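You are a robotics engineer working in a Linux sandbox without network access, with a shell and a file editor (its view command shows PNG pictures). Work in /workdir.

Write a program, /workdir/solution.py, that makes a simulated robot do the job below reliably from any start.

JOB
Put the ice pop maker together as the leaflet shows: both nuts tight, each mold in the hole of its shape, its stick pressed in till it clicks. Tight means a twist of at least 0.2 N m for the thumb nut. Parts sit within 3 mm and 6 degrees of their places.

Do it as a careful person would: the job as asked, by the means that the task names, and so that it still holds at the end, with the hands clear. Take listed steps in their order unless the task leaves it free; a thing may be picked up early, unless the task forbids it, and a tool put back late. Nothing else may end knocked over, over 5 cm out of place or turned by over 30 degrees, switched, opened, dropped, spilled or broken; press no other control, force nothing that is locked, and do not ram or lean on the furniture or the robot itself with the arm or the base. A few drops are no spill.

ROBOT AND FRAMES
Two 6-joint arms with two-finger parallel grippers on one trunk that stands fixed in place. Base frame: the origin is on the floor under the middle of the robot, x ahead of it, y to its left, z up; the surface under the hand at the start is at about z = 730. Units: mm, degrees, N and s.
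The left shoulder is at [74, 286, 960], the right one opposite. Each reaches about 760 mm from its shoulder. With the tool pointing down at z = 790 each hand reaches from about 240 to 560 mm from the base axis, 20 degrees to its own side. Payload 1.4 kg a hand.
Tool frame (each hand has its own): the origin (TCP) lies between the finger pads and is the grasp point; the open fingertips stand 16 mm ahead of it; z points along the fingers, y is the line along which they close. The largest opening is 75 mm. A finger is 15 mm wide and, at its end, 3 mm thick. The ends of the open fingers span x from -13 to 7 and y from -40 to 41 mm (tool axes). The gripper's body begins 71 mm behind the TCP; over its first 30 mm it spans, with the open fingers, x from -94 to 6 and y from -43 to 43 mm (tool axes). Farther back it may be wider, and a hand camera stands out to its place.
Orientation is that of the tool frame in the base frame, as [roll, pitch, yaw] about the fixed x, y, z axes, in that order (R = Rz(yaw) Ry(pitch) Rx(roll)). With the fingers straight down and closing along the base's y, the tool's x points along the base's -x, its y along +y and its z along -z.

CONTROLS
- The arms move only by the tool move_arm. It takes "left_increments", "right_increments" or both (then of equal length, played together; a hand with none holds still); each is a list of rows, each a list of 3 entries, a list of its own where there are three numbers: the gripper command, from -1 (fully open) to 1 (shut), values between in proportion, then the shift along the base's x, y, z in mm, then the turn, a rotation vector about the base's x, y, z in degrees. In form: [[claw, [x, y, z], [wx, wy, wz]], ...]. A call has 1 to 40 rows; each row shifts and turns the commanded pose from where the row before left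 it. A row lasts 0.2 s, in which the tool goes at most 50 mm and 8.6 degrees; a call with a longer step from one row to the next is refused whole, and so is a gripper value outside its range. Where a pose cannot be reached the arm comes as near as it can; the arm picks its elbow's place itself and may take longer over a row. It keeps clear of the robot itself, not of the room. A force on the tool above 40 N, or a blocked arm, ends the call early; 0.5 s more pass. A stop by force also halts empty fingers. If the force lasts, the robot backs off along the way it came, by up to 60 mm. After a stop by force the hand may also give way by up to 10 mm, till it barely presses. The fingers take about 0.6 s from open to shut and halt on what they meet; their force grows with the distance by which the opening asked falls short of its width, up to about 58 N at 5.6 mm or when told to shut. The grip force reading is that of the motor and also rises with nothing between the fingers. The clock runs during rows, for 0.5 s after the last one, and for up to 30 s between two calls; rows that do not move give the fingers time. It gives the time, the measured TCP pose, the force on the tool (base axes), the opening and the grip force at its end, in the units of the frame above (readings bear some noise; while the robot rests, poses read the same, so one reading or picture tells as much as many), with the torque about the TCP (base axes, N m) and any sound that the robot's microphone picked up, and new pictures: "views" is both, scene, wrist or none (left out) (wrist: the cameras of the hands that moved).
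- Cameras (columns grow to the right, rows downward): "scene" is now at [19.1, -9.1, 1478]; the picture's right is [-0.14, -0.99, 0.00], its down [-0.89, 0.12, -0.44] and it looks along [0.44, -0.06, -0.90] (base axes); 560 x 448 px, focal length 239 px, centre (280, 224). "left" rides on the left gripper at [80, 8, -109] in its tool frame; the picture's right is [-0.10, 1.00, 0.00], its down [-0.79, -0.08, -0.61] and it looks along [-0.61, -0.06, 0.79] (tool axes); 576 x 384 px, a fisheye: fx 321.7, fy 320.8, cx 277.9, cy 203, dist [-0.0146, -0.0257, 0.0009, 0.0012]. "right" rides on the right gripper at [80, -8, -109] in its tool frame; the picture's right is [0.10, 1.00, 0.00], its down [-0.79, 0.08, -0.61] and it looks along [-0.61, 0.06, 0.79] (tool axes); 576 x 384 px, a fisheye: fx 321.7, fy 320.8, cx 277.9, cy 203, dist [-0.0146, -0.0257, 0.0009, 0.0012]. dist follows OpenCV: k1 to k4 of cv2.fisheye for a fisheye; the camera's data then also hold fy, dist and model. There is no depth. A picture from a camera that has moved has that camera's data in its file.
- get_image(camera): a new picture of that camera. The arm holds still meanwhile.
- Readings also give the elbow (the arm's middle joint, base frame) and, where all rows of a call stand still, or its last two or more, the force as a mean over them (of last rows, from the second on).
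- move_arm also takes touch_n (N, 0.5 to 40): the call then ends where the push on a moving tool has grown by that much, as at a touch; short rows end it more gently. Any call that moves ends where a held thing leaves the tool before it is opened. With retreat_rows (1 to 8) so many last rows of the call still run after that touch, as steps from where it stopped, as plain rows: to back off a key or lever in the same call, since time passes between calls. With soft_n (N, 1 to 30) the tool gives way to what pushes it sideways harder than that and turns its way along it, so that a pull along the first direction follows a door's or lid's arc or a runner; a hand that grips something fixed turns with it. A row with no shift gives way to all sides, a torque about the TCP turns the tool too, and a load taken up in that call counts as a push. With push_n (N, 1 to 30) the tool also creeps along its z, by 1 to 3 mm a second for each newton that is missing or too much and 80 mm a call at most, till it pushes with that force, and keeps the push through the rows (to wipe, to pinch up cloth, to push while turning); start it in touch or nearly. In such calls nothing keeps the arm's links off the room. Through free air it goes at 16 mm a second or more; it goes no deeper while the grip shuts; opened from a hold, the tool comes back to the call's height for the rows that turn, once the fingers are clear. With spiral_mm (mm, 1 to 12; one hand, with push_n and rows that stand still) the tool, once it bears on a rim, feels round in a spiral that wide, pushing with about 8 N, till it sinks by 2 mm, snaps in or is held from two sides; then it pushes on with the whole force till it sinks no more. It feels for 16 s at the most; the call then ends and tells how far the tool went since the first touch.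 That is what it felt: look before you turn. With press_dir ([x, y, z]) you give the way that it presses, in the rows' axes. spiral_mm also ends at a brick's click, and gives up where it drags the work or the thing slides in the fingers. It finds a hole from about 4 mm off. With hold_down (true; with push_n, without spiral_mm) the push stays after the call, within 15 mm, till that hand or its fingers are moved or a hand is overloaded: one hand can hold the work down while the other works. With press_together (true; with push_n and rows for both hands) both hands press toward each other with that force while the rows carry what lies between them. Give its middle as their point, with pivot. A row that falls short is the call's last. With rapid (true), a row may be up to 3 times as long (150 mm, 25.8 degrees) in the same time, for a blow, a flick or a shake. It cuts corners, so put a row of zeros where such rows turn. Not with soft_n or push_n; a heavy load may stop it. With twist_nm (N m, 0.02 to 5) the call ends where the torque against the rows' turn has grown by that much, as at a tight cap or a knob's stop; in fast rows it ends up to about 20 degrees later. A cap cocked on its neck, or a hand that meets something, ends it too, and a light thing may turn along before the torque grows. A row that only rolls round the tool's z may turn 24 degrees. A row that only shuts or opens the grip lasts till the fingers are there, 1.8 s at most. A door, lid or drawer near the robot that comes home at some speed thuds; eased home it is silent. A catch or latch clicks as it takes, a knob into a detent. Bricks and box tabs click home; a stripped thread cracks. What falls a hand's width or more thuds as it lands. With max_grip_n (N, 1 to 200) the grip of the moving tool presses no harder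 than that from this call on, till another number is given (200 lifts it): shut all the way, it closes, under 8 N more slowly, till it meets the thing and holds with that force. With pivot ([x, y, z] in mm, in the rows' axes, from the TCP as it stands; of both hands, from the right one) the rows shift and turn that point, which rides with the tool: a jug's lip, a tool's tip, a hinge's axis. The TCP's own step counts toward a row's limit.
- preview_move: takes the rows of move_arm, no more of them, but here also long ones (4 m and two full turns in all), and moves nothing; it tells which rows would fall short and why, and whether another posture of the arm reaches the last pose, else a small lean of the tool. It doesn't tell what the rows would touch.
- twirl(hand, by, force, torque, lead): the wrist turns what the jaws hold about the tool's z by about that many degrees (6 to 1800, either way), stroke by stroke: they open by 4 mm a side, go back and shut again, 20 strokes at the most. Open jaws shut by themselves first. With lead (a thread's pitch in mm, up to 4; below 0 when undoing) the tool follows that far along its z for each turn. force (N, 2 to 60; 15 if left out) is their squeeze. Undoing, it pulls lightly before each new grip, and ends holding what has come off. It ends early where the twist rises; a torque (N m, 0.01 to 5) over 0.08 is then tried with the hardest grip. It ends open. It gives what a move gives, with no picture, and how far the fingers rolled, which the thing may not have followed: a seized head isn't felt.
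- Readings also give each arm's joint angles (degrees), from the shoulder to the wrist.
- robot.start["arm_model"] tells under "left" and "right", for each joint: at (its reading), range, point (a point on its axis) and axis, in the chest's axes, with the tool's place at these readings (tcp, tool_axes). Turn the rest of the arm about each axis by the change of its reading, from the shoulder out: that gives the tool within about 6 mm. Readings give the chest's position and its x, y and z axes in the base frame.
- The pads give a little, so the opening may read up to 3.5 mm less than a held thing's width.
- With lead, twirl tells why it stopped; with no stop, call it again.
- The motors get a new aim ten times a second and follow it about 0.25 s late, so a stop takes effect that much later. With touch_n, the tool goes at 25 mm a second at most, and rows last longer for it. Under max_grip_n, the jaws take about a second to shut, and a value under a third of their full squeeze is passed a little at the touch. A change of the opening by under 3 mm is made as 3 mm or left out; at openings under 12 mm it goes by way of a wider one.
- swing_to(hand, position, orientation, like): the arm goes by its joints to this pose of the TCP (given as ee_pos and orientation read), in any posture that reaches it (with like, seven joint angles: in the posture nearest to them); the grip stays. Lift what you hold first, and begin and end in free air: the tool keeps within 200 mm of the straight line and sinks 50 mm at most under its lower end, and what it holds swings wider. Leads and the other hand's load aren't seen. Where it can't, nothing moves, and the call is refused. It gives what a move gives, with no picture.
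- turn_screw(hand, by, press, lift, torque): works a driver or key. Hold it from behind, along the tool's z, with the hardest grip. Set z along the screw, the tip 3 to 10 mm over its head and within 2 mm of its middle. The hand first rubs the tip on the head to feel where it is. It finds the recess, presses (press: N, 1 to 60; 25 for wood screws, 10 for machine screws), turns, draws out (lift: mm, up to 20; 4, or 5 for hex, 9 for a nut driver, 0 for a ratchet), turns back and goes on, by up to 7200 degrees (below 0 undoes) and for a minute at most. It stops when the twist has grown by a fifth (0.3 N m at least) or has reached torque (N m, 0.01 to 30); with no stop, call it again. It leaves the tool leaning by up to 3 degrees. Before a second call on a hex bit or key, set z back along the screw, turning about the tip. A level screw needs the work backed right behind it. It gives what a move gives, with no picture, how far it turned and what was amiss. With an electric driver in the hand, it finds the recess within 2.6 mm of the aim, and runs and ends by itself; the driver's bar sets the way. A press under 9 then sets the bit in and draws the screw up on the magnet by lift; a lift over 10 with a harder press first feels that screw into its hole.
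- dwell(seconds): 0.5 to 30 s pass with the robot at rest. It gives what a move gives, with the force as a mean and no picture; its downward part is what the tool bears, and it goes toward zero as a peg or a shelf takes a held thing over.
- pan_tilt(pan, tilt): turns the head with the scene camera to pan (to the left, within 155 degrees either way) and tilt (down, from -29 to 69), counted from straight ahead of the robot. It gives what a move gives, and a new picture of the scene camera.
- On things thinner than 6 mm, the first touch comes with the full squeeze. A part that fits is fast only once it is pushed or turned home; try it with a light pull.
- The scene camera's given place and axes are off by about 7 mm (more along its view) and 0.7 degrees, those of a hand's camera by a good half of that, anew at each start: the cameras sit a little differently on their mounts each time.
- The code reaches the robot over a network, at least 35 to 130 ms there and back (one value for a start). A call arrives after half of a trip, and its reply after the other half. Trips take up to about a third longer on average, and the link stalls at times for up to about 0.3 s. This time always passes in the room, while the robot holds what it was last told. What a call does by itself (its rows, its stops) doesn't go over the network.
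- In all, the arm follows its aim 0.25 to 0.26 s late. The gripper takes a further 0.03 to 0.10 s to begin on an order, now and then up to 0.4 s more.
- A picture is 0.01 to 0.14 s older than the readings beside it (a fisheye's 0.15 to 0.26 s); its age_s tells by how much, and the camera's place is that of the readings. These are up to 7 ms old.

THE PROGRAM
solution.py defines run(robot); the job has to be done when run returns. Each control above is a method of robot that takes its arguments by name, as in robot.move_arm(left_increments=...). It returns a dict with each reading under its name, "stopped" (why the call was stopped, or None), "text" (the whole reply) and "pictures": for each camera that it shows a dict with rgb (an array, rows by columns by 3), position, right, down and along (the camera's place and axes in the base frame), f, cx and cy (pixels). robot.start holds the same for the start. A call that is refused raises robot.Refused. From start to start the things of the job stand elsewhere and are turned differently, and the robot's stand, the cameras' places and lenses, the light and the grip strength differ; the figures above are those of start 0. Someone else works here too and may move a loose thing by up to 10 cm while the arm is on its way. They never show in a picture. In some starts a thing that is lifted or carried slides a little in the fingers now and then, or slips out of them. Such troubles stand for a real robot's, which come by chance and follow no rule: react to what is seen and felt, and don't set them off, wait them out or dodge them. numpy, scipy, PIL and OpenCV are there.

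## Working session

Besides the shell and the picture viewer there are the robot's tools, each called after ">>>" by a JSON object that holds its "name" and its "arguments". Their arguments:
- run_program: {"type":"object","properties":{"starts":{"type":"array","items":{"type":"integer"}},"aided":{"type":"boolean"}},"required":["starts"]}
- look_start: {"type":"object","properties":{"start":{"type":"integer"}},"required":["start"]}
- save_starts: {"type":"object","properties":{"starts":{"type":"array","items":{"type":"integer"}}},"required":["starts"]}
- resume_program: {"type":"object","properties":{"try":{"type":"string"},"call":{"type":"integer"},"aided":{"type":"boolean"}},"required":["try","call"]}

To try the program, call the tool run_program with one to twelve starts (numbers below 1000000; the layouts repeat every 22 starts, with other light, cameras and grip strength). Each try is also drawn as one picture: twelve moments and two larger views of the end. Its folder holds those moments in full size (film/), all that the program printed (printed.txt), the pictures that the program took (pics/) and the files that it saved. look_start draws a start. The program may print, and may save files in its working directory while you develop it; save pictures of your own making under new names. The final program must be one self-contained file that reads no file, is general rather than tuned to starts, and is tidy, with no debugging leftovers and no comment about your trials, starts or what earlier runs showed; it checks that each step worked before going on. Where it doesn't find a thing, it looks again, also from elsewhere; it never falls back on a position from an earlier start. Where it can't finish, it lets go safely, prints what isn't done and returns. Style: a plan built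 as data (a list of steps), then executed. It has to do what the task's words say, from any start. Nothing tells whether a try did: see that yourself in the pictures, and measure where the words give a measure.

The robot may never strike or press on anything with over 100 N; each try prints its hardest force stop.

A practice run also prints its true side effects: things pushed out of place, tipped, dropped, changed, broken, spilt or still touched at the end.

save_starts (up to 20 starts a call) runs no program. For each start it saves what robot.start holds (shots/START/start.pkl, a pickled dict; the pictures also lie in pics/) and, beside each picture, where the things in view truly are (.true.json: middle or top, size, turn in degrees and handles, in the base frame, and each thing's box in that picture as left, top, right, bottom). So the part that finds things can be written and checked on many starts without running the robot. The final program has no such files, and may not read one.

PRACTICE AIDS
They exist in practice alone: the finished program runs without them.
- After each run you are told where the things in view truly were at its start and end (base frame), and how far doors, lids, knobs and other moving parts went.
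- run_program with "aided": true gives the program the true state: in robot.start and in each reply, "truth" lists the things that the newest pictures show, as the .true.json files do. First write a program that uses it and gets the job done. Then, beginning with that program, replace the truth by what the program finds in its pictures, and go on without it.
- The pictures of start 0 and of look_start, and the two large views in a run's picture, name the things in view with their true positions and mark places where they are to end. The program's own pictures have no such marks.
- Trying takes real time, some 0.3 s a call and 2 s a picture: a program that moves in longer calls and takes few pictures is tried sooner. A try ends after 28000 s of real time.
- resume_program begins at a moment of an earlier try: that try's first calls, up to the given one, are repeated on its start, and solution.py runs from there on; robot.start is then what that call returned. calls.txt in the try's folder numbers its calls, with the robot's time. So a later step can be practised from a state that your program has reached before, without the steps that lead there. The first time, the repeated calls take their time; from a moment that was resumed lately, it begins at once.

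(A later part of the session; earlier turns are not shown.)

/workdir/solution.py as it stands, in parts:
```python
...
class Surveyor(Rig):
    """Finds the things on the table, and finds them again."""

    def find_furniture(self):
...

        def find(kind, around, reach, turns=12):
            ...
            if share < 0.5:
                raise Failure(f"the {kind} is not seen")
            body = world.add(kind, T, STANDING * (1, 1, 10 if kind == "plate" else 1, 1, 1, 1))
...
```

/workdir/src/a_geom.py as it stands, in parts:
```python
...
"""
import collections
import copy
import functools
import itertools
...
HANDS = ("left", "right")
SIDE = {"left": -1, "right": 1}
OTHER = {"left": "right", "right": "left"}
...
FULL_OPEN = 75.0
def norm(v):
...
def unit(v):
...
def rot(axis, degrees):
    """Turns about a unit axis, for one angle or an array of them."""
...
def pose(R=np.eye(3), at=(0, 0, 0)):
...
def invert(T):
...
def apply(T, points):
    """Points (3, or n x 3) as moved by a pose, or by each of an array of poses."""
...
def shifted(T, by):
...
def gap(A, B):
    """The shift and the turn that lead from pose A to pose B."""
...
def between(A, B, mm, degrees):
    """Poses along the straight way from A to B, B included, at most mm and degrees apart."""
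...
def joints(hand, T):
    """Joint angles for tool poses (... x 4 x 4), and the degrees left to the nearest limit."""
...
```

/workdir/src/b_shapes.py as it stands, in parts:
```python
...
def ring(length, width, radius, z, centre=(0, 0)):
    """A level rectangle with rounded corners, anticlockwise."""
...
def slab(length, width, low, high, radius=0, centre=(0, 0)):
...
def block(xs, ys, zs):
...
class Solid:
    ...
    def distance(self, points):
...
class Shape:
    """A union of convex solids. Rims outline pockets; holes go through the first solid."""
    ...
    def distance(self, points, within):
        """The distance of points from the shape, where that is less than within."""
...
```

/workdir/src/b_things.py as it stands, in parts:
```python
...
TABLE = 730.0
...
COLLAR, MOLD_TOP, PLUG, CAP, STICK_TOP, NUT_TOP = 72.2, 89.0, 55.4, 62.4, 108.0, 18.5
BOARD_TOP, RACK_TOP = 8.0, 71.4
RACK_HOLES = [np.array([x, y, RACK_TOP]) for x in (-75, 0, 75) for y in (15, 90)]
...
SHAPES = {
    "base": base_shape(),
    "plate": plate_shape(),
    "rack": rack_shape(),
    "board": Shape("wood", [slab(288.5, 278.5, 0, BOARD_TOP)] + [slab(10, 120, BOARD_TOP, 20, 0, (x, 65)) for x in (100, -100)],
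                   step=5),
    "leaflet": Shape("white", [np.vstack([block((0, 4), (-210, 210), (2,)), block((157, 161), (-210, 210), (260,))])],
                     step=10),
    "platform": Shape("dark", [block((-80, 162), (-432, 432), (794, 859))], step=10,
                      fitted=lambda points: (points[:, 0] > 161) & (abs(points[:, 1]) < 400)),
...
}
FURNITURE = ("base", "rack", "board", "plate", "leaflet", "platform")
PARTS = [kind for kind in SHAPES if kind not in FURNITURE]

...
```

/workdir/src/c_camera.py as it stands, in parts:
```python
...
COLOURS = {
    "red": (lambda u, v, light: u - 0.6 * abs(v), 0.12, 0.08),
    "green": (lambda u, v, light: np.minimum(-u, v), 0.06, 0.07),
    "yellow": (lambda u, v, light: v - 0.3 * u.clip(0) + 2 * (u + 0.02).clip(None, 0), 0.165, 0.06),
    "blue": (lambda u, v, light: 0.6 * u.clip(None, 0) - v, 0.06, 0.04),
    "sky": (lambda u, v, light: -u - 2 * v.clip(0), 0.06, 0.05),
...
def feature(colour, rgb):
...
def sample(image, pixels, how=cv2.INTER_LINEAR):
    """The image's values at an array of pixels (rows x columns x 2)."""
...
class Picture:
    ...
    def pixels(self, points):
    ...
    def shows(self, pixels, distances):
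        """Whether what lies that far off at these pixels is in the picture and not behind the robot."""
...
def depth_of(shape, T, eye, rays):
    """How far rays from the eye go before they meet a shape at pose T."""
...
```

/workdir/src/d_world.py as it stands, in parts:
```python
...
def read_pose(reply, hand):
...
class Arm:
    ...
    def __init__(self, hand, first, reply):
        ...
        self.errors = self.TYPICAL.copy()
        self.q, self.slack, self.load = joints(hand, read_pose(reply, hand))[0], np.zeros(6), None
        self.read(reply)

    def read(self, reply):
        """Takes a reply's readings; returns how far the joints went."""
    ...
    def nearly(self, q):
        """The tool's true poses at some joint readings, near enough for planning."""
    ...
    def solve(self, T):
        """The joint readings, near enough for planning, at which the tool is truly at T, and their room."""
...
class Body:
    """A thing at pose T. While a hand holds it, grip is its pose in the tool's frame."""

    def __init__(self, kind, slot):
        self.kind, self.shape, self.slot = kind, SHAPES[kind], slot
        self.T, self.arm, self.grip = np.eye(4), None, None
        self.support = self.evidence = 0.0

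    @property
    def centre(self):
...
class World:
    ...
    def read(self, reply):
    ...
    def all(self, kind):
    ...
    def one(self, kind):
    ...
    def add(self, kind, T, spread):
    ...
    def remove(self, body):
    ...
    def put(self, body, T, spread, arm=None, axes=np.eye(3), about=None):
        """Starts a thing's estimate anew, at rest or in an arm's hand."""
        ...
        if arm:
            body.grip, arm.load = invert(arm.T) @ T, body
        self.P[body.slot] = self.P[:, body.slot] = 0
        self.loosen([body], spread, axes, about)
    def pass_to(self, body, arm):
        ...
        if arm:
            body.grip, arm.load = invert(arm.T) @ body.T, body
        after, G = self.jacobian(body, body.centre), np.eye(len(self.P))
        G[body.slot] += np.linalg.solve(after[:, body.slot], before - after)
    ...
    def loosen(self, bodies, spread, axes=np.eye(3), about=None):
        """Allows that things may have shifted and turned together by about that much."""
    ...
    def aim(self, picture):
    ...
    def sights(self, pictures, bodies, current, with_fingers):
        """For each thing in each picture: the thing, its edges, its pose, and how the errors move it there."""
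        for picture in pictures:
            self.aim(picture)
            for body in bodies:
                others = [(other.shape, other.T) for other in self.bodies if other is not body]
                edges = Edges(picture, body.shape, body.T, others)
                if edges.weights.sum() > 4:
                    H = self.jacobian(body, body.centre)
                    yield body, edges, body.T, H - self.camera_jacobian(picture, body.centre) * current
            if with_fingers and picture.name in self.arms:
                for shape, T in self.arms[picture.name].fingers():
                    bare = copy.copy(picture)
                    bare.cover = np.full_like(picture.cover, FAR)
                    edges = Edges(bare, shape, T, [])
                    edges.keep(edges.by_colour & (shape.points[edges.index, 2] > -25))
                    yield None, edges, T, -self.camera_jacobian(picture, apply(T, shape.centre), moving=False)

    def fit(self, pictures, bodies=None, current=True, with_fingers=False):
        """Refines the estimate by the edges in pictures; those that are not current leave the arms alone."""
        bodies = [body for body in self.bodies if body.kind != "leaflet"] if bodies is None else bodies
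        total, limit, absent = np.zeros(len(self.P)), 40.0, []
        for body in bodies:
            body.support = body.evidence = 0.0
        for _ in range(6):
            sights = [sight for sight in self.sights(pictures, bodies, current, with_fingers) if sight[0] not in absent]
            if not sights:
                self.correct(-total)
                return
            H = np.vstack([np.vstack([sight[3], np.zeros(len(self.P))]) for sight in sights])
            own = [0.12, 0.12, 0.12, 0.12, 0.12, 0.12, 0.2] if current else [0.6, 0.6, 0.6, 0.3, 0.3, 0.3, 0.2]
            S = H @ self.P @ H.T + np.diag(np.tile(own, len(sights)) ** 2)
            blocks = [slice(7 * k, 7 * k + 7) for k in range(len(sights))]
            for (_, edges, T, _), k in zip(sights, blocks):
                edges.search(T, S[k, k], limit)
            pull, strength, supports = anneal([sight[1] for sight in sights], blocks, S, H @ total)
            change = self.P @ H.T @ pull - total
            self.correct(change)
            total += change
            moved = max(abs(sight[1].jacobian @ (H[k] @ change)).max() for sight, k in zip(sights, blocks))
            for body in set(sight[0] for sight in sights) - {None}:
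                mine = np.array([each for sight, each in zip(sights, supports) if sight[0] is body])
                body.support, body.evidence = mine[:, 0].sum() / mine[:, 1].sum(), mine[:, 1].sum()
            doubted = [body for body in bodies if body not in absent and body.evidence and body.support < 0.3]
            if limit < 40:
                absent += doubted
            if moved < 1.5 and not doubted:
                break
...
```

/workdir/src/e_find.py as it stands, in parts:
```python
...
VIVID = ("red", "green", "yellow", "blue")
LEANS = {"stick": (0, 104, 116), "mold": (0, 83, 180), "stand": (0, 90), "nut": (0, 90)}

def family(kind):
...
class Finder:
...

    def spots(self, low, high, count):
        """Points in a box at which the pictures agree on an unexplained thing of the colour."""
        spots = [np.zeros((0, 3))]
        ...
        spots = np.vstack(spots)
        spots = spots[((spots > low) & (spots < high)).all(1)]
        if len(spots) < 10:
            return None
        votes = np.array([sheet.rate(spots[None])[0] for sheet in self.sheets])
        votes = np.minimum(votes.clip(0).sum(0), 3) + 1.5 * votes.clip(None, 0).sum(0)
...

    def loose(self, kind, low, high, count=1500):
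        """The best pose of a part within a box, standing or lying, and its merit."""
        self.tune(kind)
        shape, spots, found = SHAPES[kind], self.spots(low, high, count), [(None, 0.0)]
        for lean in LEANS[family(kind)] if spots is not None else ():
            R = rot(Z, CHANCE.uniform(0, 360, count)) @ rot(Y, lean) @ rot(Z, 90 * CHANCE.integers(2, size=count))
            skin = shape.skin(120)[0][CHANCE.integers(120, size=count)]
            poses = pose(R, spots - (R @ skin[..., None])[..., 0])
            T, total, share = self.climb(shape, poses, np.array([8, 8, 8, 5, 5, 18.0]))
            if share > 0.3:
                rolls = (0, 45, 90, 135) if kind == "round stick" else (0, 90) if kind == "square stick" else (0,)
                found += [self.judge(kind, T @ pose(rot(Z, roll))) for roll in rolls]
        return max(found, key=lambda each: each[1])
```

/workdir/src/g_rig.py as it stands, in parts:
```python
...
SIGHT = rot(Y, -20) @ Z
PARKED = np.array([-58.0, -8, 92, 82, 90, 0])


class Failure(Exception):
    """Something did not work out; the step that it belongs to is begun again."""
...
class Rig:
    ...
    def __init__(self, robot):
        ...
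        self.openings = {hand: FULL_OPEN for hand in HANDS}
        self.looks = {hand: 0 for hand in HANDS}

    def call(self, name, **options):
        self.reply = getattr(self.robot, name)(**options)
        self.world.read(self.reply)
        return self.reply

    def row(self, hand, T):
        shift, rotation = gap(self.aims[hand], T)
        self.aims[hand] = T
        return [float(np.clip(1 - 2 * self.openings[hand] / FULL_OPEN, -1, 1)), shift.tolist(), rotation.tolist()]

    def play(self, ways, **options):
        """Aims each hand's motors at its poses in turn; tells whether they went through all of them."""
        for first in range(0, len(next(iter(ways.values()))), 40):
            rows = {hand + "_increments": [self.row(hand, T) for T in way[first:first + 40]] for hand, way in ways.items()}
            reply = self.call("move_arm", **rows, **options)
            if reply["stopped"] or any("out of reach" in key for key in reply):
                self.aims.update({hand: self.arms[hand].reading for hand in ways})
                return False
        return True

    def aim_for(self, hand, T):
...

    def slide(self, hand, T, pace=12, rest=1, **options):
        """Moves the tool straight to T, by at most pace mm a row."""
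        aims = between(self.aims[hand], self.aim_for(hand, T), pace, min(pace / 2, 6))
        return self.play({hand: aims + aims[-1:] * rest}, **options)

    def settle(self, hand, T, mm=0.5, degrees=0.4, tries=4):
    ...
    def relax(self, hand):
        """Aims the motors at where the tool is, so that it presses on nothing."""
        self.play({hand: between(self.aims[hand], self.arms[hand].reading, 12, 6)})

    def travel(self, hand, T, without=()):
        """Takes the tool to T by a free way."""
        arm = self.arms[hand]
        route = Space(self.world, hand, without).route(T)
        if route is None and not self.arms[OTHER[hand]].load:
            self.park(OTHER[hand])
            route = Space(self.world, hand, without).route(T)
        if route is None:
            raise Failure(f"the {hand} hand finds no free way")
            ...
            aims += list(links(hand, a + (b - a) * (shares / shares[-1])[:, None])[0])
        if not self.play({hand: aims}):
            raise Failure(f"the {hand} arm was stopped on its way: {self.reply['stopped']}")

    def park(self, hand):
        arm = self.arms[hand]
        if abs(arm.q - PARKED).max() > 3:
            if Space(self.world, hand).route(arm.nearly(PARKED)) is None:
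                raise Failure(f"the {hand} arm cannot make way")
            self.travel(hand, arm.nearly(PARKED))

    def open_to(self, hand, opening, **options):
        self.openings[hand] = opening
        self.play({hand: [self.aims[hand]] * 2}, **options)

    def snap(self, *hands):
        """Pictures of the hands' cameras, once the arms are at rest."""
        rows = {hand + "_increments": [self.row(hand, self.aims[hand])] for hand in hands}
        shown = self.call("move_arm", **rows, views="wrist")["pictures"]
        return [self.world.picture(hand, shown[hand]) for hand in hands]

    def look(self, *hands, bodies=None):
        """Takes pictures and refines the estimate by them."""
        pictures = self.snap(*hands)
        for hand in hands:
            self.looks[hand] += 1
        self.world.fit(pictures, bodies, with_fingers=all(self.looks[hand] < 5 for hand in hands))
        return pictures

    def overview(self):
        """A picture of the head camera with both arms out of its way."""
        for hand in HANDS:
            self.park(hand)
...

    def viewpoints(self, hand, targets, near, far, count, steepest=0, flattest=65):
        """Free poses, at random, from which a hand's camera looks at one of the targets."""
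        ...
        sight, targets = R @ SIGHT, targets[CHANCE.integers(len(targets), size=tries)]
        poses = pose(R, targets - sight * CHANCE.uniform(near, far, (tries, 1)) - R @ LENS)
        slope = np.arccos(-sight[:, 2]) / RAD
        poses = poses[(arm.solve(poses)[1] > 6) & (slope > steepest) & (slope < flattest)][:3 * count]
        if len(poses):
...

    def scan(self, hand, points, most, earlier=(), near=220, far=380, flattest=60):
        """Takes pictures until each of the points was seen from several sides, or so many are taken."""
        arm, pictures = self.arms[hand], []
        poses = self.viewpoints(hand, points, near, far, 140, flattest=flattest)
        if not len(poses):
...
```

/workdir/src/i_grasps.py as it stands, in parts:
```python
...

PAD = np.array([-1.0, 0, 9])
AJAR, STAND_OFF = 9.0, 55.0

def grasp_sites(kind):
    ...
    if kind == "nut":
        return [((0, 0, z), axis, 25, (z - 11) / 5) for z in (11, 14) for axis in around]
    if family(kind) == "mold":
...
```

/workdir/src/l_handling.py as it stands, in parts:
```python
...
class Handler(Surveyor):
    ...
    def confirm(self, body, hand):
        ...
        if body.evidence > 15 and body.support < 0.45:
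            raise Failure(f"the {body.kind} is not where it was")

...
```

View /workdir/v/a.png

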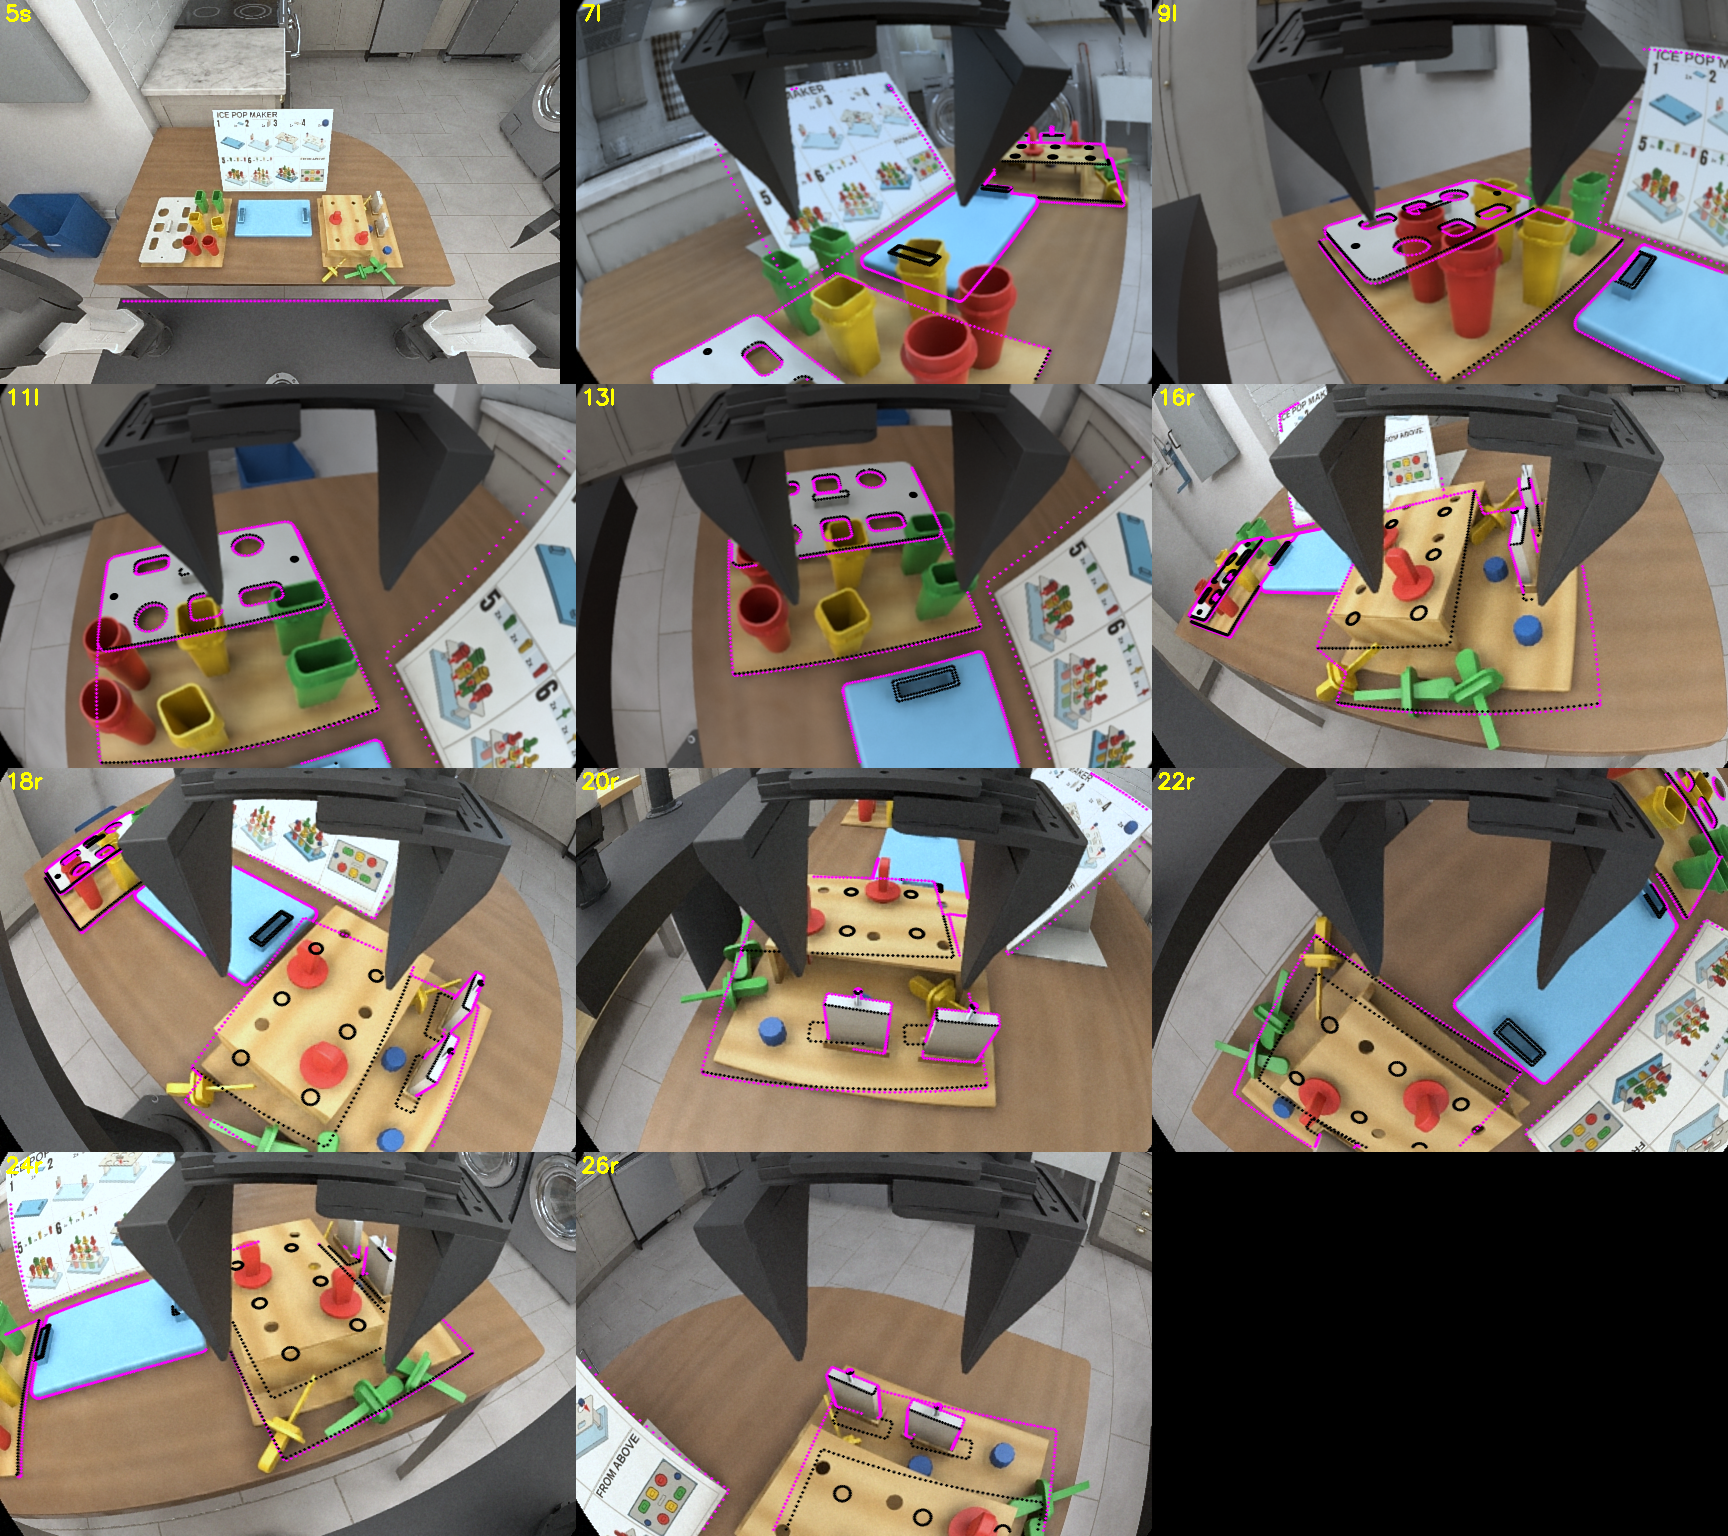

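```bash
cd /workdir; python3 - <<'E'
import re
def sub(f,a,b):
    s=open(f).read();assert s.count(a)==1,(f,a,s.count(a));open(f,'w').write(s.replace(a,b))
f='src/d_world.py'
sub(f,'''        self.q, self.slack, self.load = joints(hand, read_pose(reply, hand))[0], np.zeros(6), None
''','''        self.q, self.slack = joints(hand, read_pose(reply, hand))[0], np.zeros(6)
        self.load, self.span = None, 0.0
''')
sub(f,'''    """A thing at pose T. While a hand holds it, grip is its pose in the tool's frame."""
''','''    """A thing at pose T. While a hand holds it, grip is its pose in the tool's frame.

    Evidence is how much of its edges the last pictures should show, support the share that they did show.
    Once it is built in, home is the thing that bears it and its pose in that thing's frame.
    """
''')
sub(f,'''        self.support = self.evidence = 0.0

    @property''','''        self.support = self.evidence = self.bore = 0.0
        self.doubted, self.home = False, None

    @property''')
sub(f,'''            body.grip, arm.load = invert(arm.T) @ T, body
''','''            body.grip, arm.load, arm.span = invert(arm.T) @ T, body, arm.opening
''')
sub(f,'''            body.grip, arm.load = invert(arm.T) @ body.T, body
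''','''            body.grip, arm.load, arm.span = invert(arm.T) @ body.T, body, arm.opening
''')
sub(f,'''        for picture in pictures:
            self.aim(picture)


def anneal''','''        for picture in pictures:
            self.aim(picture)

    def refit(self, pictures, body, spread):
        """Seeks the edges of a thing at rest farther off, and takes what is found if it matches well."""
        kept = body.T, body.support, body.evidence, self.P.copy()
        self.put(body, body.T, spread)
        self.fit(pictures, [body], current=False)
        if body.support < 0.55 or body.evidence < kept[2] / 2:
            body.T, body.support, body.evidence, self.P = kept

    def visible(self, picture, points):
        eye = picture.T[:3, 3]
        distances, rays = norm(points - eye), unit(points - eye)
        seen = picture.shows(picture.pixels(points), distances)
        for body in self.bodies:
            seen &= depth_of(body.shape, body.T, eye, rays) > distances - 1.5
        return seen

    def coloured(self, picture, body):
        """The share of a thing's visible side that has its colour in a picture."""
        points = apply(body.T, body.shape.skin(120)[0])
        points = points[self.visible(picture, points)]
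        if len(points) < 12:
            return 1.0
        least, drop = COLOURS[body.shape.colour][1:]
        values = feature(body.shape.colour, sample(picture.rgb, picture.pixels(points)[None]))
        return (values > least - drop / 3).mean()

    def watch(self, pictures):
        """Follows things that have shifted a little, and casts doubt on those that are gone."""
        for body in self.bodies:
            part = body.kind in PARTS
            if body.kind in FIXTURES or body.evidence < (25 if part else 150) or body.support > 0.35:
                continue
            if not body.arm:
                self.refit(pictures, body, np.array([4, 4, 2, 4, 4, 6] if part else [12, 12, 0.5, 0.1, 0.1, 3]))
            if part and body.support < 0.3:
                body.doubted |= min(self.coloured(picture, body) for picture in pictures) < 0.6
            body.doubted |= body.support < 0.15 and not part

    def turn_up(self, pictures, nut):
        """Turns a nut's model over if the pictures show its bore on top; tells whether it did."""
        for picture in pictures:
            eye = apply(invert(nut.T), picture.T[:3, 3])
            under = eye[2] < NUT_TOP / 2
            height = 0 if under else NUT_TOP
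            points = apply(nut.T, np.vstack([ring(2 * r, 2 * r, r, height) for r in (1, 3, 8)]))
            pixels_a_mm = abs(eye[2] - height) / (eye @ eye) * picture.focal[0]
            if pixels_a_mm > 0.35 and self.visible(picture, points).all():
                middle, inner, outer = sample(picture.rgb, picture.pixels(points)[None])[0, :, 2].reshape(3, -1)
                dark = min(middle.min(), inner.min()) < 0.62 * np.median(outer)
                nut.bore += pixels_a_mm * (3 if dark else -1) * (1 if under else -1)
        if nut.bore < 0:
            self.put(nut, nut.T @ pose(rot(X, 180), NUT_TOP * Z), np.array([1, 1, 1, 2, 2, 2.0]))
            nut.bore *= -1
            return True
        return False


def anneal''')
sub(f,'''            doubted = [body for body in bodies if body not in absent and body.evidence and body.support < 0.3]
            if limit < 40:
                absent += doubted
            if moved < 1.5 and not doubted:''','''            unseen = [body for body in bodies if body not in absent and body.evidence and body.support < 0.3]
            if limit < 40:
                absent += unseen
            if moved < 1.5 and not unseen:''')
f='src/b_things.py'
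sub(f,'''FURNITURE = ("base", "rack", "board", "plate", "leaflet", "platform")
PARTS = [kind for kind in SHAPES if kind not in FURNITURE]''','''FIXTURES = ("leaflet", "platform")
PARTS = [kind for kind in SHAPES if kind not in ("base", "rack", "board", "plate", *FIXTURES)]
SHAPES["assembly"] = Shape("white", [slab(272, 154, 22, 96, 12), slab(184, 130, 96, 158, 12)], step=8)''')
sub(f,'''    "board": Shape("wood", [slab(288.5, 278.5, 0, BOARD_TOP)] + [slab(10, 120, BOARD_TOP, 20, 0, (x, 65)) for x in (100, -100)],
                   step=5),''','''    "board": Shape("wood", [slab(288.5, 278.5, 0, BOARD_TOP)]
                   + [slab(10, 120, BOARD_TOP, 20, 0, (x, 65)) for x in (100, -100)], step=5),''')
f='src/e_find.py'
sub(f,'"nut": (0, 90)}','"nut": (0, 90), "plate": (0,)}')
sub(f,'''    def spots(self, low, high, count):
        """Points in a box at which the pictures agree on an unexplained thing of the colour."""''','''    def spots(self, low, high, count, tried):
        """Points in a box, away from those tried, at which the pictures agree on an unexplained thing."""''')
sub(f,'''        spots = spots[((spots > low) & (spots < high)).all(1)]
''','''        spots = spots[((spots > low) & (spots < high)).all(1)]
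        for point in tried:
            spots = spots[norm(spots - point) > 40]
''')
s=open(f).read();i=s.index('    def loose(')
open(f,'w').write(s[:i]+'''    def loose(self, kind, low, high, count=1500):
        """The best pose of a part within a box, standing or lying, and its merit."""
        self.tune(kind)
        shape, found, tried = SHAPES[kind], [(None, 0.0)], []
        rolls = {"round stick": (0, 45, 90, 135), "square stick": (0, 90), "plate": (0, 90)}.get(kind, (0,))
        for _ in range(3):
            spots = self.spots(low, high, count, tried)
            if spots is None or any(merit for _, merit in found):
                break
            for lean in LEANS[family(kind)]:
                R = rot(Z, CHANCE.uniform(0, 360, count)) @ rot(Y, lean) @ rot(Z, 90 * CHANCE.integers(2, size=count))
                skin = shape.skin(120)[0][CHANCE.integers(120, size=count)]
                poses = pose(R, spots - (R @ skin[..., None])[..., 0])
                T, _, share = self.climb(shape, poses, np.array([8, 8, 8, 5, 5, 18.0]))
                tried.append(apply(T, shape.centre))
                if share > 0.3:
                    found += [self.judge(kind, T @ pose(rot(Z, roll))) for roll in rolls]
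        return max(found, key=lambda each: each[1])
''')
f='src/g_rig.py'
sub(f,'''PARKED = np.array([-58.0, -8, 92, 82, 90, 0])
''','''PARKED = np.array([-58.0, -8, 92, 82, 90, 0])
SLIP = np.array([1.2, 0.2, 1.2, 0.6, 2.5, 0.6])
PAD = np.array([-1.0, 0, 9])
''')
sub(f,'''        self.looks = {hand: 0 for hand in HANDS}

    def call(self, name, **options):
        self.reply = getattr(self.robot, name)(**options)
        self.world.read(self.reply)
        return self.reply
''','''        self.looks, self.snaps = {hand: 0 for hand in HANDS}, 0

    def call(self, name, **options):
        try:
            self.reply = getattr(self.robot, name)(**options)
        except self.robot.Refused as refusal:
            raise Failure(f"a call was refused: {refusal}") from None
        self.world.read(self.reply)
        self.snaps += any(sound in str(self.reply.get("heard")) for sound in ("snap", "click"))
        return self.reply

    def check_loads(self):
        """Fails if the fingers that held a thing have shut on nothing."""
        for arm in self.arms.values():
            body = arm.load
            if body and arm.opening < min(arm.span / 2, 4):
                self.world.put(body, shifted(body.T, (TABLE + 20 - body.centre[2]) * Z), np.ones(6))
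                body.doubted = True
                raise Failure(f"the {body.kind} has slipped out of the {arm.hand} hand")
''')
sub(f,'''        for first in range(0, len(next(iter(ways.values()))), 40):
            rows = {hand + "_increments": [self.row(hand, T) for T in way[first:first + 40]] for hand, way in ways.items()}
            reply = self.call("move_arm", **rows, **options)
            if reply["stopped"] or any("out of reach" in key for key in reply):
                self.aims.update({hand: self.arms[hand].reading for hand in ways})
                return False
        return True
''','''        for first in range(0, len(aims), 40):
            part = aims[first:first + 40]
            rows = [self.row(hand, A, B) for A, B in zip([self.aims[hand]] + part, part)]
            reply = self.call("move_arm", **{hand + "_increments": rows}, **options)
            through = not reply["stopped"] and not any("out of reach" in key for key in reply)
            self.aims[hand] = part[-1] if through else self.arms[hand].reading
            self.check_loads()
            if not through:
                return False
        return True
''')
sub(f,'''    def row(self, hand, T):
        shift, rotation = gap(self.aims[hand], T)
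        self.aims[hand] = T
''','''    def row(self, hand, A, B):
        shift, rotation = gap(A, B)
''')
sub(f,'''    def play(self, ways, **options):
        """Aims each hand's motors at its poses in turn; tells whether they went through all of them."""''','''    def play(self, hand, aims, **options):
        """Aims a hand's motors at some poses in turn; tells whether they went through all of them."""''')
sub(f,'''    def slide(self, hand, T, pace=12, rest=1, **options):
        """Moves the tool straight to T, by at most pace mm a row."""
        aims = between(self.aims[hand], self.aim_for(hand, T), pace, min(pace / 2, 6))
        return self.play({hand: aims + aims[-1:] * rest}, **options)
''','''    def steer(self, hand, corners, mm, degrees, rest=1, **options):
        """Aims the motors along straight lines through some poses, by so much a row at most."""
        corners = [self.aims[hand], *corners]
        aims = [T for A, B in zip(corners, corners[1:]) for T in between(A, B, mm, degrees)]
        return self.play(hand, aims + aims[-1:] * rest, **options)

    def follow(self, hand, poses, degrees, **options):
        """Moves the tool through true poses that lie close together."""
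        return self.steer(hand, [self.aim_for(hand, T) for T in poses], 20, degrees, **options)

    def slide(self, hand, T, pace=12, rest=1):
        """Moves the tool straight to T, by at most pace mm a row."""
        return self.steer(hand, [self.aim_for(hand, T)], pace, min(pace / 2, 6), rest)
''')
sub(f,'''        self.play({hand: between(self.aims[hand], self.arms[hand].reading, 12, 6)})
''','''        self.steer(hand, [self.arms[hand].reading], 12, 6, 0)
''')
sub(f,'''    def travel(self, hand, T, without=()):
        """Takes the tool to T by a free way."""
        arm = self.arms[hand]
        route = Space(self.world, hand, without).route(T)
        if route is None and not self.arms[OTHER[hand]].load:
            self.park(OTHER[hand])
            route = Space(self.world, hand, without).route(T)
        if route is None:''','''    def travel(self, hand, T, alone=True):
        """Takes the tool to T by a free way, as a rule after the other arm has made room."""
        arm = self.arms[hand]
        if alone:
            self.park(OTHER[hand])
        route = Space(self.world, hand).route(T) if arm.solve(T)[1] > 0 else None
        if route is None:''')
sub(f,'''        if not self.play({hand: aims}):
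            raise''','''        if not self.steer(hand, aims, 49, 8.5, 0):
            raise''')
s=open(f).read();i=s.index('    def park(');j=s.index('    def overview(')
open(f,'w').write(s[:i]+'''    def park(self, hand):
        arm = self.arms[hand]
        if abs(arm.q - PARKED).max() > 5:
            self.travel(hand, arm.nearly(PARKED), alone=False)

    def open_to(self, hand, opening, **options):
        self.openings[hand] = min(opening, FULL_OPEN)
        self.play(hand, [self.aims[hand]] * 2, **options)

    def snap(self, hand):
        """A picture of a hand's camera, once the arm is at rest."""
        self.play(hand, [self.aims[hand]], views="wrist")
        return self.world.picture(hand, self.reply["pictures"][hand])

    def look(self, hand):
        """Takes a picture and refines the estimate by it."""
        world, arm, pictures = self.world, self.arms[hand], [self.snap(hand)]
        self.looks[hand] += 1
        if arm.load:
            world.loosen([arm.load], SLIP, arm.T[:3, :3], apply(arm.T, PAD))
        world.fit(pictures, with_fingers=self.looks[hand] < 5)
        if arm.load and arm.load.support < 0.5:
            world.loosen([arm.load], 4 * SLIP, arm.T[:3, :3], apply(arm.T, PAD))
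            world.fit(pictures, [arm.load])
        world.watch(pictures)
        return pictures

'''+s[j:])
sub('src/i_grasps.py','PAD = np.array([-1.0, 0, 9])\n','')
sub('src/i_grasps.py','''[((0, 0, z), axis, 25, (z - 11) / 5) for z in (11, 14) for axis in around]''','''[((0, 0, z), axis, 25, cost) for z, cost in ((11, 0), (14, 0.6), (7, 1.2)) for axis in around]''')
E
cat > src/h_survey.py <<'E'
# ------------------------------------------------------------------ the survey of the table

STANDING = np.array([6, 6, 0.3, 0.05, 0.05, 2])
COUNTS = {"plate": 1, **{kind: 2 for kind in sorted(PARTS, key=lambda kind: family(kind) != "mold")}}


def lattice(low, high, height, step=25):
    return block(np.arange(low[0], high[0], step), np.arange(low[1], high[1], step), (height,))


class Surveyor(Rig):
    """Finds the things on the table, and finds them again."""

    @contextlib.contextmanager
    def aloft(self, height):
        """Keeps the arms so far over the table, clear of things that are not yet found."""
        self.world.floor = TABLE + height
        try:
            yield
        finally:
            self.world.floor = TABLE

    def find_furniture(self):
        world, picture = self.world, self.overview()
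        for body in [body for body in world.bodies if body.kind != "platform"]:
            world.remove(body)
        finder = Finder(world, [picture])

        def find(kind, around, reach, turns=12):
            T, _, share = finder.level(kind, around, reach, turns)
            if share < 0.4:
                raise Failure(f"the {kind} is not seen")
            finder.paint(world.add(kind, T, STANDING * (1, 1, 10 if kind == "plate" else 1, 1, 1, 1)))
            return T[:3, 3]

        base = find("base", pose(rot(Z, 90), (450, 0, TABLE)), (220, 300))
        rack = find("rack", pose(at=base + (-50, -300, 0)), 130)
        board = find("board", pose(at=base + (-50, 300, 0)), 130)
        find("plate", pose(at=board + 20 * Z), 130)
        find("leaflet", pose(at=(rack + board) / 2 + 190 * X), 40, 5)
        world.fit([picture], world.bodies)
        world.table = np.array([rack[:2] - (190, 240), board[:2] + (200, 240)])
        return picture

    def free_of_things(self, points):
        for body in self.world.bodies:
            points = points[body.shape.distance(apply(invert(body.T), points), 5) > 4]
        return points

    def box(self, centre=np.zeros(3), reach=1000):
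        """The corners of the room over the table within reach of a point."""
        low, high = self.world.table
        return (np.r_[np.maximum(centre[:2] - reach, low - 40), TABLE],
                np.r_[np.minimum(centre[:2] + reach, high + 40), TABLE + 170])

    def survey(self):
        world = self.world
        for hand in HANDS:
            self.open_to(hand, FULL_OPEN)
        pictures = [self.find_furniture()]
        rack, board = world.one("rack").T, world.one("board").T
        left = lattice(board[:2, 3] - (150, 170), board[:2, 3] + (140, 30), TABLE + 60)
        right = self.free_of_things(lattice(rack[:2, 3] - (205, 140), rack[:2, 3] + (140, 190), TABLE + 25))
        roof = apply(rack, np.repeat(RACK_HOLES, 4, 0) + 20 * Z)
        with self.aloft(125):
            pictures += self.scan("left", left, 4)
            pictures += self.scan("right", np.vstack([right, roof]), 6)
        self.collect(pictures, *self.box())
        unsure = [body for body in world.all("stick") if body.evidence < 200]
        if self.missing() or unsure:
            hidden = sum(in_sight(world, each.tool, right) for each in pictures[1:]) < 2
            pictures += self.scan("right", right[hidden | (CHANCE.random(len(right)) < 0.2)], 4, pictures, 170, 78)
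            for body in unsure:
                world.remove(body)
            self.collect(pictures, *self.box())
        self.review()

    def missing(self):
        return [kind for kind, count in COUNTS.items() if len(self.world.all(kind)) < count]

    def adopt(self, kind, T, pictures):
        body = self.world.add(kind, T, np.array([2, 2, 2, 2, 2, 4.0]))
        self.world.fit(pictures, [body], current=False)
        if kind == "nut":
            self.world.turn_up(pictures, body)
        return body

    def collect(self, pictures, low, high, former=()):
        """Adds the missing parts that the pictures show within a box, or where such a part was before."""
        world = self.world
        for picture in pictures:
            world.aim(picture)
        finder = Finder(world, pictures)
        holders = [world.one("rack").T @ pose(rot(Z, 90), (x, -80, BOARD_TOP)) for x in (0, 95)]
        for kind in self.missing():
            likely = [body.T for body in former if body.kind == kind] + holders * (kind == "stand")
            while kind in self.missing():
                found = [finder.loose(kind, low, high)] + [finder.judge(kind, T) for T in likely]
                T, merit = max(found, key=lambda each: each[1])
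                if not merit:
                    break
                finder.paint(self.adopt(kind, T, pictures))

    def comb(self, centre, reach, most, height):
        """Pictures of a stretch of the table from several sides."""
        points = self.free_of_things(lattice(*self.box(centre, reach), TABLE + 30, min(reach / 6, 40)))
        pictures = []
        with self.aloft(height):
            for hand in HANDS:
                own = points[SIDE[hand] * points[:, 1] < 60]
                if len(own) > 0.3 * len(points):
                    pictures += self.scan(hand, own, most, flattest=60 if height > 100 else 78)
        return pictures

    def find_again(self, body):
        """Looks for a thing around the place where it was, ever more widely."""
        world = self.world
        pictures = [self.overview()] + self.comb(body.centre, 120, 3, 125)
        if body not in world.bodies:
            return
        if body.kind in COUNTS:
            world.remove(body)
            self.collect(pictures, *self.box(body.centre, 260), [body])
            return
        T, _, share = Finder(world, pictures, [body]).level(body.kind, body.T, 130, 40)
        if share < 0.4:
            raise Failure(f"the {body.kind} is not seen")
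        riders = [other for other in world.bodies if other.home and body.kind == "base"]
        for other in riders:
            other.T = T @ invert(body.T) @ other.T
        body.T, body.doubted = T, False
        world.loosen([body] + riders, STANDING)
        world.fit(pictures, [body] + riders, current=False)

    def review(self):
        """Finds again whatever is in doubt, and searches the whole table for what is missing."""
        for _ in range(8):
            doubted = [body for body in self.world.bodies if body.doubted and not body.arm]
            if doubted:
                self.find_again(max(doubted, key=lambda body: body.shape.radius))
        pictures = []
        for height in (125, 50):
            if self.missing():
                pictures += [self.overview()] + self.comb(np.zeros(3), 1000, 5, height)
                self.collect(pictures, *self.box())

    def expect_no_surprise(self):
        for body in self.world.bodies:
            if body.doubted:
                raise Failure(f"the {body.kind} is not where it was")
E
python3 - <<'E'
def sub(f,a,b):
    s=open(f).read();assert s.count(a)==1,(f,a,s.count(a));open(f,'w').write(s.replace(a,b))
sub('/workdir/src/a_geom.py','import collections\n','import collections\nimport contextlib\n')
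f='/workdir/src/g_rig.py'
sub(f,'def scan(self, hand, points, most, earlier=(), near=220, far=380, flattest=60):','def scan(self, hand, points, most, earlier=(), near=220, flattest=60):')
sub(f,'poses = self.viewpoints(hand, points, near, far, 140, flattest=flattest)','self.park(OTHER[hand])\n        poses = self.viewpoints(hand, points, near, flattest)')
sub(f,'def viewpoints(self, hand, targets, near, far, count, steepest=0, flattest=65):','def viewpoints(self, hand, targets, near, flattest, count=140):')
sub(f,'CHANCE.uniform(near, far, (tries, 1))','CHANCE.uniform(near, 380, (tries, 1))')
sub(f,' & (slope > steepest) & ',' & ')
E
```

```text
(no output)
```

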